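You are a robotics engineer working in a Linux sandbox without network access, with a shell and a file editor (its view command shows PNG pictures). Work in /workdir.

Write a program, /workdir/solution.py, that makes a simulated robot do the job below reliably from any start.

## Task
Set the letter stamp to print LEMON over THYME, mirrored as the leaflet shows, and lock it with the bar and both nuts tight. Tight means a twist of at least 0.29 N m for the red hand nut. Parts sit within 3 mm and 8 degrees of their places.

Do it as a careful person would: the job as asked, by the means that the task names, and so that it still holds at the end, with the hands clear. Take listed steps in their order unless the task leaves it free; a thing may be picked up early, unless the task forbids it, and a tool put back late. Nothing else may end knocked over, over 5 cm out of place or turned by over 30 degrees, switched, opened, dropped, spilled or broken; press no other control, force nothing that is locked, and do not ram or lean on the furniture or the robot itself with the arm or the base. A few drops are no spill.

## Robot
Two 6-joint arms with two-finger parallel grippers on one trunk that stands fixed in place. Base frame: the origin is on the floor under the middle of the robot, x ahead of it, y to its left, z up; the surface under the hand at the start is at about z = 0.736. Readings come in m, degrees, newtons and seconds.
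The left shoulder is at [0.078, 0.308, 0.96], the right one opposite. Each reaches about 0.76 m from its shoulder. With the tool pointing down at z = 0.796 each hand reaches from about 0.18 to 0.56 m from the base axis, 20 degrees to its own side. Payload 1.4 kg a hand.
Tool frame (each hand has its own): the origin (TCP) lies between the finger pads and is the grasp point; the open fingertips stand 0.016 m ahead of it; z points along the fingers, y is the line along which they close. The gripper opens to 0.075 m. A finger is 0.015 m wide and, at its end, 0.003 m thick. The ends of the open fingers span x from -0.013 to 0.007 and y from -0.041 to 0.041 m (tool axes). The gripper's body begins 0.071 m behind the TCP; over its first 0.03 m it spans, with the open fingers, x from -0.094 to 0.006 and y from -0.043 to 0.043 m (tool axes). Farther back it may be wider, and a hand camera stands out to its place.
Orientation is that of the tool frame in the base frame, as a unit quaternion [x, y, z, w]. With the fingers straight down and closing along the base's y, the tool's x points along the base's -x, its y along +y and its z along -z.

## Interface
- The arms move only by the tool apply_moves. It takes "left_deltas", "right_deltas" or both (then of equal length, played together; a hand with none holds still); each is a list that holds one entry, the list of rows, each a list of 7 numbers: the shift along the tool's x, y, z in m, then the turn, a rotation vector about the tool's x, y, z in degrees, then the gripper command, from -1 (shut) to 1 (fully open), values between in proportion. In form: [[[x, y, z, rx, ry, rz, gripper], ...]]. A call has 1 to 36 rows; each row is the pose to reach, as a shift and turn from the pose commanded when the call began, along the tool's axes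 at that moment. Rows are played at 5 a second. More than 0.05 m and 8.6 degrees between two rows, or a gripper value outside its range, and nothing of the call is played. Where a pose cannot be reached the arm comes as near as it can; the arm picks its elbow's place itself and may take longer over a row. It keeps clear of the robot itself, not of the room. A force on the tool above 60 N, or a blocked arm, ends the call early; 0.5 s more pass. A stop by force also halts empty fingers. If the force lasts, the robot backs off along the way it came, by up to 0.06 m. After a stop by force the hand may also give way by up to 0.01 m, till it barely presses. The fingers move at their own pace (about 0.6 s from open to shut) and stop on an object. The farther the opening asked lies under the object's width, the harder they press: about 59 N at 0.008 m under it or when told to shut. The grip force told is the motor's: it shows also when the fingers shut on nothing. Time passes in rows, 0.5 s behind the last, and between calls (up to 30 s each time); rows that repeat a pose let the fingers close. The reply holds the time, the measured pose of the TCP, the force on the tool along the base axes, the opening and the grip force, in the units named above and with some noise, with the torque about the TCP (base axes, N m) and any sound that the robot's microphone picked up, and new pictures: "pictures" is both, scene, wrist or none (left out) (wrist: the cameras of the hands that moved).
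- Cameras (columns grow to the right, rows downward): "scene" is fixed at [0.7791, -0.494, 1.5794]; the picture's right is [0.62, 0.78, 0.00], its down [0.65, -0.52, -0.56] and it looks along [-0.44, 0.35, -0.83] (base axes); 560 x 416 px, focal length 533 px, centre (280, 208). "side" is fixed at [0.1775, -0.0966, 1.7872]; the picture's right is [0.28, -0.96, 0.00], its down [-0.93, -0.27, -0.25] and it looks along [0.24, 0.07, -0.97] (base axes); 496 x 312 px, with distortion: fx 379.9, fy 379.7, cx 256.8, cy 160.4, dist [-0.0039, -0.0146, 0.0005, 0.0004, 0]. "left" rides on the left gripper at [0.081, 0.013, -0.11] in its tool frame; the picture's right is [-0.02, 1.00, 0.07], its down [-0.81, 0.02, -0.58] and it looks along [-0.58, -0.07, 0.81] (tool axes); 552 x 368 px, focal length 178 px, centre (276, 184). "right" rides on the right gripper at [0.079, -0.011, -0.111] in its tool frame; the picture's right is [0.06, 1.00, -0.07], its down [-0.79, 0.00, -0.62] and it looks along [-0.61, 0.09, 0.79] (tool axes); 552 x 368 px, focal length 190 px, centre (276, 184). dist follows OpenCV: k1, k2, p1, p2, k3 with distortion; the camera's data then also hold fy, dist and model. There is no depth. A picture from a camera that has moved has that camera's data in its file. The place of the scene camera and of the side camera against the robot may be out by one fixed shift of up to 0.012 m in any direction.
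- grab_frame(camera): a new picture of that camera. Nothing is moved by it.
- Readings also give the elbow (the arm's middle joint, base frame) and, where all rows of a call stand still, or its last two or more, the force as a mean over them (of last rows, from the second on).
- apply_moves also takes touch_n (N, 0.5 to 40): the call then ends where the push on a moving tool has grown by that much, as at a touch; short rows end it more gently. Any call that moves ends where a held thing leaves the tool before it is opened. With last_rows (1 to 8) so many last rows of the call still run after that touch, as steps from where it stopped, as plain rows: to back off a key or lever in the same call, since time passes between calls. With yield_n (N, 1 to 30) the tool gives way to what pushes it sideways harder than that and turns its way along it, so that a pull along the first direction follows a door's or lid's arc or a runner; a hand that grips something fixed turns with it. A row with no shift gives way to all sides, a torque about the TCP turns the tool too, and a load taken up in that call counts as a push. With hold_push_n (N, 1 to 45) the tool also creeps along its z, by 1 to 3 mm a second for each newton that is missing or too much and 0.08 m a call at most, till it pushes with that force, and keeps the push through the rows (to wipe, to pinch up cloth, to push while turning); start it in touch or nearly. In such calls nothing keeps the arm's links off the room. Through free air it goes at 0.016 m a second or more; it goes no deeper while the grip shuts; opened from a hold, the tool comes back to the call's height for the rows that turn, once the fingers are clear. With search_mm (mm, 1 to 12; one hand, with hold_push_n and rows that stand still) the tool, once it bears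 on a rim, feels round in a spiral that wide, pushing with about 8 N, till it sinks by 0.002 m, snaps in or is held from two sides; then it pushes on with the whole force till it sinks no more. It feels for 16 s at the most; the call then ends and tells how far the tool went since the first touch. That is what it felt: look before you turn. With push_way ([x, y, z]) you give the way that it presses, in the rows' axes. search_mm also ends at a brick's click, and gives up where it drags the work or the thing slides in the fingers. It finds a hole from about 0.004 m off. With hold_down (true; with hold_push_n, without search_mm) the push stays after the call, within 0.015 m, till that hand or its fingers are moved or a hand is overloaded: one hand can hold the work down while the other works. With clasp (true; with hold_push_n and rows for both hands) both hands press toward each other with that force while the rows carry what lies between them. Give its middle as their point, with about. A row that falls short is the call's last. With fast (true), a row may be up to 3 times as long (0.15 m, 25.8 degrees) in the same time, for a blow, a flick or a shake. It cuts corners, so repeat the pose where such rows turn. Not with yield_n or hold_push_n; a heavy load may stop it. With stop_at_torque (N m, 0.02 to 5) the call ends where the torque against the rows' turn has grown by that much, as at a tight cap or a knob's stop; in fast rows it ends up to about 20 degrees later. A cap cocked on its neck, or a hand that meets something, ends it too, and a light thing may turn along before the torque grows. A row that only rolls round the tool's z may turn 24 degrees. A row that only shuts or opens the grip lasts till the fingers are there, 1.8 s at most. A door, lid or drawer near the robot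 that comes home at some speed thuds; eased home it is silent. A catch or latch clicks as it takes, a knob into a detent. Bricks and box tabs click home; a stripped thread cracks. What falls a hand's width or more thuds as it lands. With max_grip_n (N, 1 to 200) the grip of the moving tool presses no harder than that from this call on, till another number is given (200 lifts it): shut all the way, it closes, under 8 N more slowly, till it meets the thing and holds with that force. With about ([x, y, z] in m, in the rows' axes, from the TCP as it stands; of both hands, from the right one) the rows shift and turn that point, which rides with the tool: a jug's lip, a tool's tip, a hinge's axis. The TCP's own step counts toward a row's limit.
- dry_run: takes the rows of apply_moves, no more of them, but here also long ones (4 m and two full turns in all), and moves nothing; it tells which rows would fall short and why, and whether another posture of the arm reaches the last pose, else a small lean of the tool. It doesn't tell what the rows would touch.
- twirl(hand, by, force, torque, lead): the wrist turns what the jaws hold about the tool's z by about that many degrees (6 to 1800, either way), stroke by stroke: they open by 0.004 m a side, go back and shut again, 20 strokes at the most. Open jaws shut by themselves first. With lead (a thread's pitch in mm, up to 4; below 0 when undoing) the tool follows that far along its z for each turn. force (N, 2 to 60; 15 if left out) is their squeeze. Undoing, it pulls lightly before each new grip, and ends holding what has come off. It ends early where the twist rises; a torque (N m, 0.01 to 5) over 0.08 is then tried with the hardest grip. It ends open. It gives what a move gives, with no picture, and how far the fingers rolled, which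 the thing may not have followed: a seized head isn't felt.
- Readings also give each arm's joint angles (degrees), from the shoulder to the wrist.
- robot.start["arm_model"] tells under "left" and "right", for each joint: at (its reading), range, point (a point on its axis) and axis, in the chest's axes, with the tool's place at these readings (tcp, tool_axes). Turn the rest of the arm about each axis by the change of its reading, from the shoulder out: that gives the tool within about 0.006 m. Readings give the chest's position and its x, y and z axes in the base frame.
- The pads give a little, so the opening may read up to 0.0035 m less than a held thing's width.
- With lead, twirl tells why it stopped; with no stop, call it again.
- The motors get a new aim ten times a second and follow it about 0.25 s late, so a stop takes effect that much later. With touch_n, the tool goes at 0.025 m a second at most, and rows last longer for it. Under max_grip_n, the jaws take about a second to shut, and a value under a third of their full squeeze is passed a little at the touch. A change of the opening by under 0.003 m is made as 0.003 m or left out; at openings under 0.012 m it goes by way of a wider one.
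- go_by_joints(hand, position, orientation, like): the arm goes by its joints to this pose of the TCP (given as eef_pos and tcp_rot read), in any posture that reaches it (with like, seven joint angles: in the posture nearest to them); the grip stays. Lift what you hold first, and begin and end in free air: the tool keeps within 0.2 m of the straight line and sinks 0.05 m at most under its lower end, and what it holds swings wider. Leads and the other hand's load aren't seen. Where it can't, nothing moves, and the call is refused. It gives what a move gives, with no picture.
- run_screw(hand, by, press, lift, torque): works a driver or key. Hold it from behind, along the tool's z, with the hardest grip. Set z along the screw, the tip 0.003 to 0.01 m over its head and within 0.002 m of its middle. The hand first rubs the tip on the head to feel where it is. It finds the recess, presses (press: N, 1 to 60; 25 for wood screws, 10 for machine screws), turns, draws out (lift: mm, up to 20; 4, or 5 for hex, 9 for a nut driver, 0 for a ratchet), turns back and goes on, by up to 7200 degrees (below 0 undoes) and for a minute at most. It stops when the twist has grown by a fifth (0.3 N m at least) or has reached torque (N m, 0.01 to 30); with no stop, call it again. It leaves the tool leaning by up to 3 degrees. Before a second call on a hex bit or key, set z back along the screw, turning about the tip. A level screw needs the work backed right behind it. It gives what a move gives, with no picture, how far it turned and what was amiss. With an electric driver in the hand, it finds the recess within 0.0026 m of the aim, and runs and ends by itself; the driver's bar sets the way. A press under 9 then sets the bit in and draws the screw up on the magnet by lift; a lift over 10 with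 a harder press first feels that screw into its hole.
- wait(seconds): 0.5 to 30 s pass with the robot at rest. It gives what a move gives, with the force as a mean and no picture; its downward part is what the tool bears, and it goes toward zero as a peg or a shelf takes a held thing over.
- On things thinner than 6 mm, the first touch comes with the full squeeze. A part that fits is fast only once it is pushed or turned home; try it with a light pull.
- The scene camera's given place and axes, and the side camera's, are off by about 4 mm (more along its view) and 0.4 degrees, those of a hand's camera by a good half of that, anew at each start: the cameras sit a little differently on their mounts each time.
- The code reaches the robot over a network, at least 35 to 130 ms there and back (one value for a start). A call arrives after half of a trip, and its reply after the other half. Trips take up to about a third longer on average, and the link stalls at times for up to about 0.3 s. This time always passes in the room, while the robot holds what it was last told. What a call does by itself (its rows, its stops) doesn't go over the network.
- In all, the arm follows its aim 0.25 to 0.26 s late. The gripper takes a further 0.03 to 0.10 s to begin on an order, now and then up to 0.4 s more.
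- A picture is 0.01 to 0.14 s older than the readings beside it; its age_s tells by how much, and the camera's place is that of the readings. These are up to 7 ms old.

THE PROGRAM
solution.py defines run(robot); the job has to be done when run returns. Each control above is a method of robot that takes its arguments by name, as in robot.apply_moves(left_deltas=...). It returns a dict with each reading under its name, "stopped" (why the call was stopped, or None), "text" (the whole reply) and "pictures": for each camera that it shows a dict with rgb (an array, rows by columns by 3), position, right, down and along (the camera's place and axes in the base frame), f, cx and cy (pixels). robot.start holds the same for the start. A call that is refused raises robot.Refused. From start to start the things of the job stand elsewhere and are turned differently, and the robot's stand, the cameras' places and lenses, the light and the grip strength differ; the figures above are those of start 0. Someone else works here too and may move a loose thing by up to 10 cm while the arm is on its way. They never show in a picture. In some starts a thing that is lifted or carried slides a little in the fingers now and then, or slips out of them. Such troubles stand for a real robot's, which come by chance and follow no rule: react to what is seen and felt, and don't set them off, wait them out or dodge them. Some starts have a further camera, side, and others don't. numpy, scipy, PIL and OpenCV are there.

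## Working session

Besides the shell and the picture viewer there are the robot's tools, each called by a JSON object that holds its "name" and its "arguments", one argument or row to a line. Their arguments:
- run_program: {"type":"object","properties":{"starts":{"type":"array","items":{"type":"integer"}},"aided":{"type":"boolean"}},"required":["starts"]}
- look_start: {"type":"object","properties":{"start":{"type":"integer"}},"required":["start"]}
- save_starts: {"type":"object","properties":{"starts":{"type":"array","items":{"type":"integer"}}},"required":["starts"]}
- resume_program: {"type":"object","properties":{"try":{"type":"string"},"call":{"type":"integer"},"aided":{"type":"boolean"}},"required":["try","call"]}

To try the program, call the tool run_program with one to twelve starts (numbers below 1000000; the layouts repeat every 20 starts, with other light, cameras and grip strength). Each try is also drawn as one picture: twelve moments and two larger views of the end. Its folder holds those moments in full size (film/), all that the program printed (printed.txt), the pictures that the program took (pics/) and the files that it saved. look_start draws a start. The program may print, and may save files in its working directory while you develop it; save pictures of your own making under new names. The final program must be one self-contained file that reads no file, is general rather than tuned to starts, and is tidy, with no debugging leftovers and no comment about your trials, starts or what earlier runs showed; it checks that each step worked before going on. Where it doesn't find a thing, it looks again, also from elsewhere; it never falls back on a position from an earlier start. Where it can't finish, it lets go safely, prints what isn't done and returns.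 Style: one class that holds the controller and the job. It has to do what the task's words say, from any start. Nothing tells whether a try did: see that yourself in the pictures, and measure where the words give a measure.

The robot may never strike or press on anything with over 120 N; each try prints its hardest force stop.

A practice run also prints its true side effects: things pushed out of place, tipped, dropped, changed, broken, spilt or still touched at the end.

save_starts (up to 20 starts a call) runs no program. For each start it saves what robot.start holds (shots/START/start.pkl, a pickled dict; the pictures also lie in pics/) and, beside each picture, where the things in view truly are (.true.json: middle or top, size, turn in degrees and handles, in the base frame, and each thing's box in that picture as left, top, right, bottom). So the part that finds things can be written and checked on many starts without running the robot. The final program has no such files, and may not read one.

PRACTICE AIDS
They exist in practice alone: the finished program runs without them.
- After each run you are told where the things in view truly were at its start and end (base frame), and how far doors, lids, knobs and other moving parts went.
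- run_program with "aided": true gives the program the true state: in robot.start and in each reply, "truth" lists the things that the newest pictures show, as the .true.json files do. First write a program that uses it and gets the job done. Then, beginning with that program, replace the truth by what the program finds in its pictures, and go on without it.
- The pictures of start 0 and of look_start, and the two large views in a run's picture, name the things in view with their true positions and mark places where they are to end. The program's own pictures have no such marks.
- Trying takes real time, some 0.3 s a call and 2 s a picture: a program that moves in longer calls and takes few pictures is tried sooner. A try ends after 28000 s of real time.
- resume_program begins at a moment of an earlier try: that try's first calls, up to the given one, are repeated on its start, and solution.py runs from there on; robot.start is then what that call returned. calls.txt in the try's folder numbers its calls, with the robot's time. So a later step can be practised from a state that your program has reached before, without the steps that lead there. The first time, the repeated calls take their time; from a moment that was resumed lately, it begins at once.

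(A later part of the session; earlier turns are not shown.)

View /workdir/dev/a.png

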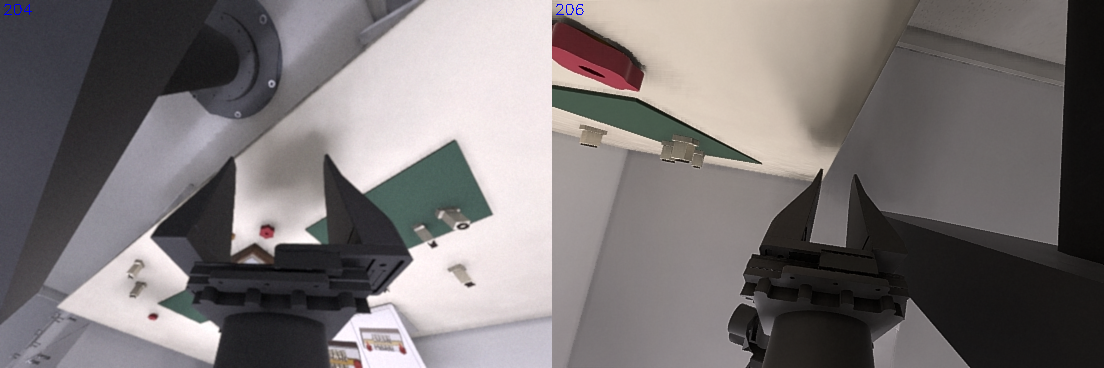

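```bash
cd /workdir; wc -l src/*.py dev/rec.py; cat dev/mk.sh; cat dev/rec.py; cat dev/ed.py
```

```text
   108 src/p1_geom.py
   124 src/p2_shapes.py
   391 src/p3_vision.py
   203 src/p4_plan.py
   224 src/p5_job.py
   326 src/p6_look.py
   193 src/p7_plan.py
   473 src/p8_do.py
    58 dev/rec.py
  2100 total
#!/bin/sh
cd /workdir; cat src/p*.py "$@" dev/rec.py > solution.py; python -m py_compile solution.py && wc -l solution.py


# ---- development recorder
import pickle as _pk, traceback as _tb, time as _time, zlib as _zl
_run=run
class _Rec:
    def __init__(s,r): s.r=r;s.start=r.start;s.Refused=r.Refused;s.log=[];s.add('start',{},r.start)
    def add(s,n,kw,o):
        o=dict(o);o['pictures']={c:dict(p,rgb=_zl.crc32(np.ascontiguousarray(p['rgb']).tobytes())) for c,p in (o.get('pictures') or {}).items()};s.log.append((n,kw,o))
    def __getattr__(s,n):
        def f(**kw):
            o=getattr(s.r,n)(**kw);s.add(n,kw,o);return o
        return f
_notes=[]
def note(*a):
    _notes.append(f"[{len(_R.log)-1} p{sum(bool(l[2]['pictures']) for l in _R.log)-1} {[l[2]['t'] for l in _R.log if 't' in l[2]][-1]:.0f}s] "+' '.join(_fmt(x) for x in a))
def run(robot):
    global _R
    _R=_Rec(robot);t0=_time.process_time()
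    try: _run(_R)
    except Exception: _notes.append(_tb.format_exc());print(_notes[-1][-120:])
    finally:
        note('cpu',_time.process_time()-t0)
        _pk.dump(_R.log,open('log.pkl','wb'));open('notes.txt','w').write('\n'.join(_notes)+'\n')
def tname(t):
    n=t['name'];return 'stamp' if 'stamp block' in n else 'nut' if 'nut' in n else 'bar' if 'bar' in n else n[7].upper() if 'block' in n else 'mat'
def versus(J,th,back=None):
    c=J.middle_of(th);L=[l[2]['truth'] for l in _R.log if l[2].get('truth') and l[2]['pictures']];T=sum(L[-1:] if th.checked else L,[])
    T=[t for t in T if tname(t)!='mat']
    if not T: return ''
    t=min(T,key=lambda t:norm(c[:2]-t['centre'][:2]));e=(c-t['centre'])*1000
    if norm(e[:2])>25: return '(FALSE)'
    return '('+('' if tname(t)==th.name else '!'+tname(t)+' ')+f"{e[0]:.0f},{e[1]:.0f},{e[2]:.0f};{wrap(heading(th.pose[:,0])-t['yaw'],SYMMETRY.get(th.name,360)):.0f}"+(f";T{t['tilt']}" if t['tilt'] else '')+')'
_snaps=[]
def snap(m,tag):
    if hasattr(m,'debug'):
        _snaps.append((len(_R.log)-1,f'{tag} {m.name} {m.score:.2f}',m.debug[0].astype(np.float16),m.debug[1].astype(np.float16)));_pk.dump(_snaps[-1],open('snaps.pkl','ab'))
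def keep(J):
    note('keep');_pk.dump((len(_R.log)-1,{k:v for k,v in vars(J).items() if k not in('robot','reply','views')}),open('states.pkl','ab'))
    open('notes.txt','w').write('\n'.join(_notes)+'\n')
def restore(J):
    if '_STATE' not in globals(): return False
    import base64;vars(J).update(_pk.loads(_zl.decompress(base64.b64decode(_STATE))));[[vars(a).setdefault(k,v) for k,v in (("trim",np.zeros(6)),("adrift",False))] for a in J.arms.values()];return True
def seated(J,seat):
    T=[l[2]['truth'] for l in _R.log if l[2].get('truth')][-1:];T=sum(T,[]);S=[t for t in T if tname(t)=='stamp']
    if not S: return ''
    s=S[0];y=heading(J.stamp.pose[:,0]);P=shift(*s['centre'][:2],s['foot_top_z'][0])@turn(2,y+wrap(s['yaw']-y,180))@shift(*np.multiply(seat[1:],s['size'][0]/180))
    C=[(apply(inv(P),t['centre'])*1000-[0,0,J.size_of(seat[0])[2]*500],wrap(t['yaw']-heading(P[:,0])),t['tilt']) for t in T if tname(t)==seat[0]]
    if not C: return 'unseen'
    e,y,t=min(C,key=lambda c:norm(c[0]));return f'true {e.round(1).tolist()} yaw {y:.0f} tilt {t}'
def _fmt(x,n=2):
    if isinstance(x,(float,np.floating)): return f'{round(float(x),n):g}'
    if isinstance(x,(list,tuple,np.ndarray)) and np.ndim(np.array(x,object)): return '['+' '.join(_fmt(y,1 if isinstance(y,(float,np.floating)) and abs(y)>1 else 2) for y in x)+']'
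    return str(x)
SPY=True
def spy(J,hand,seat):
    if not SPY or 'truth' not in J.reply: return ''
    T=J.robot.grab_frame(camera=hand)['truth'];return seated(J,seat)+str([(t['yaw'],t['tilt']) for t in T if tname(t)=='stamp'])+str([(tname(t),t['tilt']) for t in T if t['tilt']>2 and len(tname(t))==1])
import re,glob
def _file(pat):
    F=[f for f in sorted(glob.glob('/workdir/src/p*.py')) if re.search(pat,open(f).read(),re.M)];assert len(F)==1,(pat,F);return F[0]
def sub(a,b):
    f=_file(re.escape(a));s=open(f).read();assert s.count(a)==1,(f,a,s.count(a));open(f,'w').write(s.replace(a,b))
def method(name,new):
    f=_file(r'^    def '+name+r'\(');s=open(f).read();m=re.search(r'^    def '+name+r'\(.*?(?=\n+    def |\n+    # ---|\n+def |\n+class |\n*\Z)',s,re.S|re.M)
    a,b=s[:m.start()],s[m.end():]
    open(f,'w').write(a+new.strip('\n')+b if new.strip() else a.rstrip('\n')+b)
def function(name,new):
    f=_file(r'^def '+name+r'\(');s=open(f).read();m=re.search(r'^def '+name+r'\(.*?(?=\n+[^\s]|\n*\Z)',s,re.S|re.M)
    a,b=s[:m.start()],s[m.end():]
    open(f,'w').write(a+new.strip('\n')+b if new.strip() else a.rstrip('\n')+b)
```

```bash
cd /workdir; cat src/p8_do.py
```

```text
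    # ------------------------------------------------------------ picking up and putting down

    def contact_height(self, hand, aimed):
        """How far above the pose aimed at lies what the tool presses on; the readings miss a fifth of the arm's give."""
        return 1.25 * (self.tool(hand) - aimed)[2, 3]

    def touch_down(self, hand, pose, depths=(0.005, 0.009, 0.013)):
        """Lowers the tool past the pose at which it should touch; gives how far above that pose it did."""
        for depth in depths:
            self.glide(hand, shift(z=-depth) @ pose, speed=0.025)
            pressed = self.contact_height(hand, shift(z=-depth) @ pose)
            note("  touch", (pressed - depth) * 1000, "pressed", pressed * 1000, self.reply[hand + "_ft_force"])
            if pressed > 0.003:
                break
        return pressed - depth

    def check_load(self, view):
        """Finds in a picture how the load sits between the fingers."""
        load = self.arms[view.hand].load
        in_tool = altered(view, pose=self.mount(view.hand))
        spread = [0.1, 1, 0.1, 0.1, 0.1, 0.3] if load.name == "bar" else [3, 0.5, 0.3, 0.1, 0.1, 0.1]
        matches = [match_part(in_tool, load.name, self.scale, shift(slide) @ load.held, spread, (2, 1))
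                   for slide in ((0,) if load.name == "bar" else (0, -0.004, 0.004))]
        match = max(matches, key=lambda match: match.score + match.strokes - 40 * abs(match.pose - load.held)[0, 3])
        note("  load", match.score, to_vector(shift(z=-PAD) @ match.pose @ inv(load.held) @ shift(z=PAD)) / VECTOR_UNIT, match.strokes, match.outline)
        snap(match, "load")  #dev
        if match.score > (0.75 if load.name == "nut" else 0.3):
            load.held = match.pose

    def close_in(self, hand, thing, grip, height, least):
        """Takes a look at a thing and moves to that height over its grip; gives the camera's pose."""
        view = self.look(hand)
        if thing is self.stamp:
            self.require_stamp(view)
        elif self.confirm(view, thing) < least:
            thing.checked = False
            raise InterruptedError("a part was not in its place")
        if self.settle(hand, shift(z=height) @ thing.pose @ grip, 0.0015 + height / 5) > 0.008 + height / 5:
            raise InterruptedError("the hand was hindered")
        return view.pose

    def pick(self, thing, plan):
        """Closes in on a thing by sight, feels for the surface under it if there is room, and lifts it."""
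        hand, arm, grip = plan.hand, self.arms[plan.hand], turn(2, plan.slack) @ plan.grip
        opening = self.opening_for(thing, plan.width)
        low = lowest(thing.pose @ grip, finger_corners(1, 0)) - lowest(thing.pose, self.corners_of(thing.name))
        feel = low < 0.008 or self.feeling_effort(hand, thing.pose @ grip[None], thing, opening) < 12 and thing is not self.stamp
        arm.failed_grasps.append(thing.pose @ grip)
        arm.opening = OPEN
        self.move_over(hand, thing.pose @ grip)
        arm.opening = opening if feel else plan.width + FINGER_ROOM
        self.close_in(hand, thing, grip, 0.025, 0.3)
        eye = self.close_in(hand, thing, grip, max(0.007 - low, 0), 0.12)
        if feel:
            self.glide(hand, shift(z=0.007 - low) @ thing.pose @ grip)
            thing.pose = along_ray(thing.pose, eye, self.touch_down(hand, shift(z=-low) @ thing.pose @ grip))
            self.glide(hand, shift(z=max(0.003 - low, 0)) @ thing.pose @ grip)
            self.close_in(hand, thing, grip, max(0.001 - low, 0), 0)
        tool = self.tool(hand)
        self.set_fingers(hand, SHUT)
        thing.held, thing.width = inv(tool) @ thing.pose @ turn(2, plan.slack), plan.width
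        thing.held[1, 3] = inv(plan.grip)[1, 3]
        note("  grip", self.reply[hand + "_opening"] * 1000, plan.width * 1000, self.reply[hand + "_grasp_force"], (thing.held - inv(plan.grip))[:3, 3] * 1000)
        if not -0.004 < self.reply[hand + "_opening"] - plan.width < 0.0025:
            self.set_fingers(hand, plan.width + FINGER_ROOM)
            thing.checked = False
            raise InterruptedError("the grip missed")
        arm.load, thing.trust = thing, 1.0
        arm.failed_grasps.pop()
        if thing is not self.stamp:
            self.rise(hand)
            self.check_load(self.look(hand))

    def release(self, hand, room=FINGER_ROOM):
        arm = self.arms[hand]
        load, arm.load = arm.load, None
        load.pose = self.tool(hand) @ load.held
        self.set_fingers(hand, load.width + room)
        self.rise(hand)
        self.set_fingers(hand, OPEN)

    def set_down(self, hand, spot):
        load = self.arms[hand].load
        self.move_over(hand, spot @ inv(load.held))
        view = self.look(hand)
        self.check_load(view)
        self.check_spot(view, load, spot)
        self.settle(hand, shift(z=0.007) @ spot @ inv(load.held), 0.003)
        height = self.touch_down(hand, spot @ inv(load.held))
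        self.glide(hand, shift(z=height - 0.001) @ spot @ inv(load.held))
        self.release(hand)
        load.pose[2, 3] = spot[2, 3]
        load.checked = self.confirm(self.look(hand), load) > 0.3 and load.name != "?"

    def put_aside(self, hand):
        """Puts the load down in the best free place."""
        load = self.arms[hand].load
        spots, costs = self.resting_places(load)
        costs = costs + self.effort(hand, spots @ inv(load.held))
        best = np.argsort(costs)[:100]
        costs = costs[best] + self.crowding(spots[best] @ inv(load.held), load.width + FINGER_ROOM, load)
        if not np.isfinite(costs).any():
            raise RuntimeError(f"there is no room to put the {load.name} down")
        self.set_down(hand, spots[best[costs.argmin()]])

    def require_stamp(self, view):
        """Makes sure that the stamp is still about where it was, and finds how the load sits."""
        before, hand = self.stamp.pose, view.hand
        if self.arms[hand].load:
            self.check_load(view)
        if not self.locate_stamp(view):
            self.search_stamp(hand)
        elif norm((self.stamp.pose - before)[:3, 3]) < 0.02:
            return
        raise InterruptedError("the stamp was not in its place")

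    def arrange_stamp(self):
        """True if the stamp is within good reach; else clears a part out of its way or moves it."""
        pending = self.pending()
        urgent = pending[:1] if pending[0] in TYPE_SEATS else pending
        handy = all(self.seat_effort(seat, self.stamp.pose[None]).min() < 2.5 for seat in urgent)
        if self.fitted and handy and not self.overhangs():
            return True
        plan = self.choose_berth()
        if plan.hand is None:
            return True
        obstacles = sorted(self.in_the_way(plan.spot), key=lambda thing: thing.checked)
        if not obstacles:
            self.move_stamp(plan)
        elif not obstacles[0].checked:
            self.examine(obstacles[0])
        else:
            seat = next(seat for seat in SEATS if kind_of(seat[0]) == kind_of(obstacles[0].name))
            relay = self.plan(obstacles[0], seat, direct=False)
            self.pick(obstacles[0], relay)
            self.set_down(relay.hand, relay.spot)
        return False

    def move_stamp(self, plan):
        self.check_spot(self.view_from_above([plan.hand], plan.spot[:3, 3], 0.24, TRAVEL_HEIGHT) or self.look(plan.hand), self.stamp, plan.spot)
        self.pick(self.stamp, plan)
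        path = self.stamp_path(plan.spot) @ inv(self.stamp.held)
        if BAR_SEAT in self.fitted:
            self.glide(plan.hand, *shift(z=-0.002) @ path[::4], speed=0.04)
        else:
            self.glide(plan.hand, *shift(z=0.018) @ path[::4], speed=0.05)
            self.touch_down(plan.hand, path[-1])
        self.release(plan.hand)
        self.require_stamp(self.look(plan.hand))

    # ------------------------------------------------------------ fitting the parts

    def load_offset(self, hand, seat):
        """Shift and turn of the load from its seat."""
        return to_vector(inv(self.seat_pose(seat)) @ self.tool(hand) @ self.arms[hand].load.held)

    def guide(self, hand, *poses, speed=0.025):
        """Moves the load along straight lines."""
        self.glide(hand, *(pose @ inv(self.arms[hand].load.held) for pose in poses), speed=speed)

    def gauge_load(self, hand, pose):
        """Rests the load in a pose, to learn how far it is from the camera; False if it finds no rest there."""
        load = self.arms[hand].load
        self.guide(hand, shift(z=0.007) @ pose, speed=0.06)
        height, tool = self.touch_down(hand, pose @ inv(load.held), (0.005, 0.009)), self.tool(hand)
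        if height > -0.006:
            load.held = inv(tool) @ along_ray(tool @ load.held, tool @ self.mount(hand), -height)
        return height > -0.006

    def aim_at(self, hand, seat, loose=()):
        """Renews the stamp's pose from close by, but keeps the height at which the seat was felt."""
        felt = self.seat_pose(seat)[2, 3]
        self.locate_stamp(self.look(hand), loose)
        self.stamp.pose = shift(z=felt - self.seat_pose(seat)[2, 3]) @ self.stamp.pose

    def press_along(self, hand, poses):
        """Moves the load through poses; gives the height at which it ends."""
        path = poses @ inv(self.arms[hand].load.held)
        self.follow(hand, path[1:])
        return poses[-1, 2, 3] + self.contact_height(hand, path[-1])

    def insert_block(self, hand, seat, attempt):
        """Dips one corner of the tilted block into the pocket, slides it into the pocket's corner and rights it there.

        That pushes the stamp a little toward the corner's side, so the side with more room is taken.
        """
        def poses(side, *steps):
            return self.seat_pose(seat) @ [dipped(self.scale, side, *step) for step in steps]

        def cost(side):
            pushed = self.stamp.pose @ shift(y=0.008 * side)
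            room = min(self.footing_of(pushed), self.room_at(self.rim_of(pushed), self.stamp).min(), 0.03)
            inward = side * seat[2] < 0
            return (self.effort(hand, poses(side, (0, 0, 0)) @ inv(load.held))[0]
                    + (-1)**attempt * (inward * (1.5 if len(self.fitted) > 4 else 0.2) + ((0.03 - room) / 0.015)**2))

        load = self.arms[hand].load
        side = min((-1, 1), key=cost)
        if not self.gauge_load(hand, *poses(side, (-7, 0, 0, 0))):
            return False
        self.guide(hand, *poses(side, (-5, 0, 5, 0), (0, 4, 5)), speed=0.04)
        self.aim_at(hand, seat)
        path = poses(side, *insertion((3.5, 2, 5, 3.5, 0.5)[attempt]))
        self.settle(hand, path[0] @ inv(load.held), 0.0015)
        height = self.press_along(hand, path) - self.seat_pose(seat)[2, 3]
        note("  insert", side, height * 1000, self.load_offset(hand, seat) / VECTOR_UNIT, self.reply[hand + "_ft_force"], "attempt", attempt)
        return height < 0.004

    def stud_top(self, hand, seat):
        """Pose of the top of the stud that a part goes onto first, turned as the part is then."""
        top = self.seat_pose((None, seat[1] or STUD_X, 0, PLATE + STUD))
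        return upright(hand, top) if seat[0] == "nut" else top

    def hook_on(self, hand, seat, hole=0.0, pitch=0.0):
        """Taps the load on the stud, beside its hole and then in a spiral round it; True once it has sunk onto the stud."""
        def poised(x, y):
            return self.stud_top(hand, seat) @ turn(1, pitch) @ shift(x - hole, y)

        self.guide(hand, shift(z=0.012) @ poised(0, 0), speed=0.06)
        self.aim_at(hand, seat)
        if not self.gauge_load(hand, poised(0.005 + hole / 16, 0)):
            return False
        level, grip = 0.0, inv(self.arms[hand].load.held)
        for offset in spiral(0.8 * MM, 20) - [pitch * 0.1 * MM, 0]:
            self.glide(hand, shift(z=0.007) @ self.tool(hand), shift(z=level + 0.007) @ poised(*offset) @ grip)
            self.aim_at(hand, seat)
            self.settle(hand, shift(z=level + 0.005) @ poised(*offset) @ grip, 0.0015)
            rise = self.touch_down(hand, shift(z=level) @ poised(*offset) @ grip, [0.006])
            note("  tap", offset * 1000, rise * 1000, self.load_offset(hand, seat)[:3] * 1000, spy(self, hand, seat))
            if rise < -0.0018:
                self.aim_at(hand, seat)
                miss = (self.tool(hand) @ inv(grip) @ shift(hole) - self.stud_top(hand, seat))[:2, 3]
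                note("  miss", miss * 1000)
                return norm(miss) < 0.007
            level += rise if rise > 0.002 else rise / 2
        return False

    def feel(self, hand, pose, most=0.0):
        """How far above a pose the shut fingertips touch something that stands `most` above it at the most."""
        self.arms[hand].opening = SHUT
        self.move_over(hand, pose)
        self.settle(hand, shift(z=most + 0.008) @ pose, 0.002)
        return self.touch_down(hand, pose, np.arange(0.005 - most, 0.016, 0.005))

    def rub_home(self, hand):
        """Rubs with the fingertips on the far end of the bar until it lies as low as the plate beside it says it should."""
        beside = self.on_far_end() @ shift(0.016, [-0.022, 0.022], self.size_of("bar")[2])
        pose = shift(z=self.feel(hand, beside[self.effort(hand, beside).argmin()])) @ self.on_far_end()
        height, angles = self.feel(hand, pose, STUD * MM), np.linspace(0, 4 * np.pi, 21)
        for radius in (0.004, 0.004, 0.006, 0.006, 0.008, 0.008):
            note("  bar end", height * 1000)
            if height < 0.003:
                break
            self.follow(hand, shift(radius * np.cos(angles), radius * np.sin(angles), height - 0.004) @ pose)
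            height += self.touch_down(hand, shift(z=height) @ pose, np.arange(0.005, height + 0.012, 0.006))
        return -0.005 < height < 0.003

    def lay_bar(self, hand, seat, attempt):
        """Hooks the held end of the bar onto its stud and lowers the bar between the rows."""
        hole = STUD_X * self.scale * MM
        if not self.hook_on(hand, seat, hole, BAR_PITCH):
            return False
        for steps, short in ((SINKING, 0.005), (wobble(LOWERING, [3.5, 0, 0, 0, 0], 14), 0.012)):
            path = hooked(self.stud_top(hand, seat), hole, *steps.T)
            height = self.press_along(hand, path) - path[-1, 2, 3]
            note("  lower", height * 1000, self.load_offset(hand, seat) / VECTOR_UNIT, self.reply[hand + "_ft_force"], spy(self, hand, seat))
            if height > short:
                raise InterruptedError("the bar did not go down")
        return True

    def on_far_end(self, stamps=None):
        """The tool's pose in which the fingertips rest on the far end of the seated bar."""
        return self.seat_pose((None, -56, 0, PLATE + SIZE["bar"][2]), stamps) @ DOWN @ shift(z=-TIP)

    def start_nut(self, hand, seat, attempt):
        """Sets the nut on its stud and turns it a little under light pressure, so that the thread takes."""
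        if not self.hook_on(hand, seat):
            return False
        self.press_along(hand, upright(hand, shift(z=-0.009) @ self.stud_top(hand, seat), 30 * ease(8)))
        note("  started", spy(self, hand, seat))
        return True

    def is_seated(self, hand, seat):
        """Whether the part that has just been let go is in its seat: the bar is felt, the others are looked at."""
        if seat[0] == "bar":
            self.aim_at(hand, seat, (seat,))
            return self.rub_home(hand)
        for roll in (None, 0, 70, -70):
            view = self.look(hand) if roll is None else self.view_from_above(
                [hand], self.seat_pose(seat)[:3, 3], 0.18, TRAVEL_HEIGHT, roll)
            if view and self.locate_stamp(view, (seat,)):
                if shows_part(view, seat[0], self.seat_pose(seat), self.scale):
                    return True
                note("  letter not read", roll)
        return False

    def take_back(self, hand, thing, seat):
        """Grips a part again that is not in its seat as it should be."""
        self.rise(hand)
        self.arms[hand].opening = thing.width + 0.01
        self.move_over(hand, self.seat_pose(seat) @ inv(thing.held))
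        self.aim_at(hand, seat, (seat,))
        for height in (0.02, 0):
            self.settle(hand, self.seat_pose(seat) @ shift(z=height) @ inv(thing.held), 0.002)
        self.set_fingers(hand, SHUT)
        self.arms[hand].load = thing

    def brace_stamp(self, hand, seat):
        """Stands the shut fingers beside the stamp's far end and leaves them there."""
        self.require_stamp(self.view_from_above([hand], self.middle_of(self.stamp), 0.2, TRAVEL_HEIGHT) or self.look(hand))
        poses, costs = (values[0] for values in self.bracing_effort(hand, seat, self.stamp.pose[None]))
        pose = poses[(costs + self.crowding(poses, SHUT, self.stamp)).argmin()]
        off = shift(*0.012 * np.sign(seat[1]) * self.stamp.pose[:2, 1])
        self.arms[hand].opening = SHUT
        self.move_over(hand, off @ pose)
        self.glide(hand, off @ pose, pose)
        self.arms[hand].parked = True

    def turn_nut(self, hand, poses, drag):
        """Turns the held nut by half a turn, or in small steps from where it resists; gives the twist that it took at the end."""
        roll, twist = -90, 0.0
        while roll < 82 and twist < TIGHT:
            rolls = np.linspace(roll, 90, 2 + int(90 - roll) // 6)
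            resisted = not self.follow(hand, poses(rolls, -0.004), stop_at_torque=0.25)
            roll = max(roll, to_vector(inv(poses(0)) @ self.tool(hand))[5]) if resisted else 90
            twist = 0.0 if resisted else self.reply[hand + "_torque"][2] - drag
            note("  stroke", resisted, roll, twist, self.reply[hand + "_opening"] * 1000, self.reply[hand + "_ft_force"], spy(self, hand, self.pending()[0]))
            while (resisted or 0.15 < twist < TIGHT) and roll < 100:
                resisted, roll = False, roll + 4
                self.follow(hand, poses(np.array([roll - 2, roll]), -0.004))
                twist = self.reply[hand + "_torque"][2] - drag
                note("  step", roll, twist, self.reply[hand + "_ft_force"], self.reply[other_than(hand) + "_ft_force"])
        if twist > 0.1:
            self.glide(hand, poses(roll - 10 * twist), speed=0.02)
        return twist

    def tighten(self, seat):
        """Screws a nut down in half turns until the twist has risen enough, while the other hand braces the stamp."""
        def poses(roll, lift=0.0):
            return upright(hand, shift(z=height + lift) @ self.seat_pose(seat), roll) @ grip

        hand, grips = HANDS[self.seat_effort(seat, self.stamp.pose[None]).argmin()], grips_of("nut", self.scale)
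        grip, (width, _, thickness) = grips.poses[grips.fitting.argmin()], self.size_of("nut")
        height, drags = 0.0, [0.1]
        if not self.is_seated(hand, seat):
            self.fitted = self.fitted[:-1]
            raise InterruptedError("the nut has come off")
        self.brace_stamp(other_than(hand), seat)
        self.move_over(hand, poses(0))
        self.require_stamp(self.look(hand))
        height = self.feel(hand, poses(0, thickness - lowest(grip, finger_corners(1, 0))), 0.006)
        self.glide(hand, poses(0, 0.022))
        self.set_fingers(hand, width + FINGER_ROOM)
        self.aim_at(hand, seat)
        for _ in range(24):
            self.glide(hand, poses(0, 0.022), poses(-90, 0.022), speed=0.1)
            self.glide(hand, poses(-90))
            self.set_fingers(hand, SHUT)
            if abs(self.reply[hand + "_opening"] - width) > 0.004:
                raise InterruptedError("the grip missed the nut")
            twist = self.turn_nut(hand, poses, np.median(drags))
            if twist < 0.1:
                drags.append(self.reply[hand + "_torque"][2])
                height -= THREAD / 2 * MM
            self.set_fingers(hand, width + 0.007)
            self.glide(hand, shift(z=0.022) @ self.tool(hand), speed=0.1)
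            self.arms[hand].opening = width + FINGER_ROOM
            if twist >= TIGHT:
                self.tight += (seat,)
                note("TIGHT", twist, spy(self, hand, seat))
                return
        raise InterruptedError("the nut did not tighten")

    def fit_part(self, seat):
        """Fits a part, or else brings it to where it can be taken in a better grip."""
        self.berth = self.stamp.pose
        thing = self.find(seat[0])
        plan = self.plan(thing, seat, direct=thing.name == seat[0])
        self.pick(thing, plan)
        hand = plan.hand
        if plan.spot is not None:
            self.set_down(hand, plan.spot)
            return
        way = {"block": self.insert_block, "bar": self.lay_bar, "nut": self.start_nut}[kind_of(seat[0])]
        for attempt in range(5):
            place = upright(hand, self.seat_pose(seat)) if seat[0] == "nut" else self.seat_pose(seat)
            self.move_over(hand, place @ inv(thing.held))
            self.require_stamp(self.look(hand))
            if way(hand, seat, attempt):
                break
        else:
            raise InterruptedError("a part did not go in")
        self.release(hand, 0.007)
        if not self.is_seated(hand, seat):
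            self.take_back(hand, thing, seat)
            raise InterruptedError("a part was not in its seat")
        self.forget(thing)
        self.fitted += (seat,)
        note("FITTED", seat, seated(self, seat))

    # ------------------------------------------------------------ the job

    def free(self, hand):
        """Empties and raises a hand."""
        arm, opening = self.arms[hand], self.reply[hand + "_opening"]
        load = arm.load
        if load and opening < 0.4 * load.width:
            arm.load, load.checked, pose = None, False, self.tool(hand) @ load.held
            load.pose = shift(*pose[:2, 3], self.table) @ turn(2, heading(pose[:, 0]))
            note("DROPPED", load.name)
        elif load and load is self.stamp:
            self.touch_down(hand, shift(z=self.table - (self.tool(hand) @ load.held)[2, 3]) @ self.tool(hand))
            self.release(hand)
        elif load:
            self.put_aside(hand)
        elif arm.opening == SHUT and opening > 0.003:
            self.set_fingers(hand, opening + 0.008)
        self.rise(hand)

    def recover(self):
        """Frees both hands; where one is hindered, the other makes way for the next try."""
        for hand in HANDS:
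            try:
                self.free(hand)
            except InterruptedError:
                self.travel(other_than(hand), PARK[other_than(hand)])
                raise

    def advance(self):
        """Takes the next step of the job."""
        seat = self.pending()[0]
        if self.ground is None:
            self.look_round()
        elif self.arrange_stamp():
            (self.tighten if seat in self.fitted else self.fit_part)(seat)

    def work(self):
        restore(self)  #dev
        steps = Counter()
        while self.pending():
            steps[self.pending()[0]] += 1
            if steps[self.pending()[0]] > (14 if self.fitted else 30):
                raise RuntimeError("there were too many setbacks")
            try:
                self.recover()
                keep(self)  #dev
                self.advance()
            except (InterruptedError, self.robot.Refused) as setback:
                note("SETBACK", setback)

    def withdraw(self):
        """Lets go of everything and takes both hands clear."""
        for _ in range(3):
            with suppress(InterruptedError, RuntimeError, self.robot.Refused):
                self.recover()
                keep(self)  #dev
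                for hand in HANDS:
                    self.arms[hand].opening, self.arms[hand].parked = OPEN, False
                    self.park(hand)
                return

    def run(self):
        try:
            self.work()
        except RuntimeError as reason:
            note("GAVE UP", reason)
            print(f"Not done, as {reason}: " + ", ".join(seat[0] for seat in self.pending()))
        self.withdraw()


def run(robot):
    StampSetter(robot).run()
```

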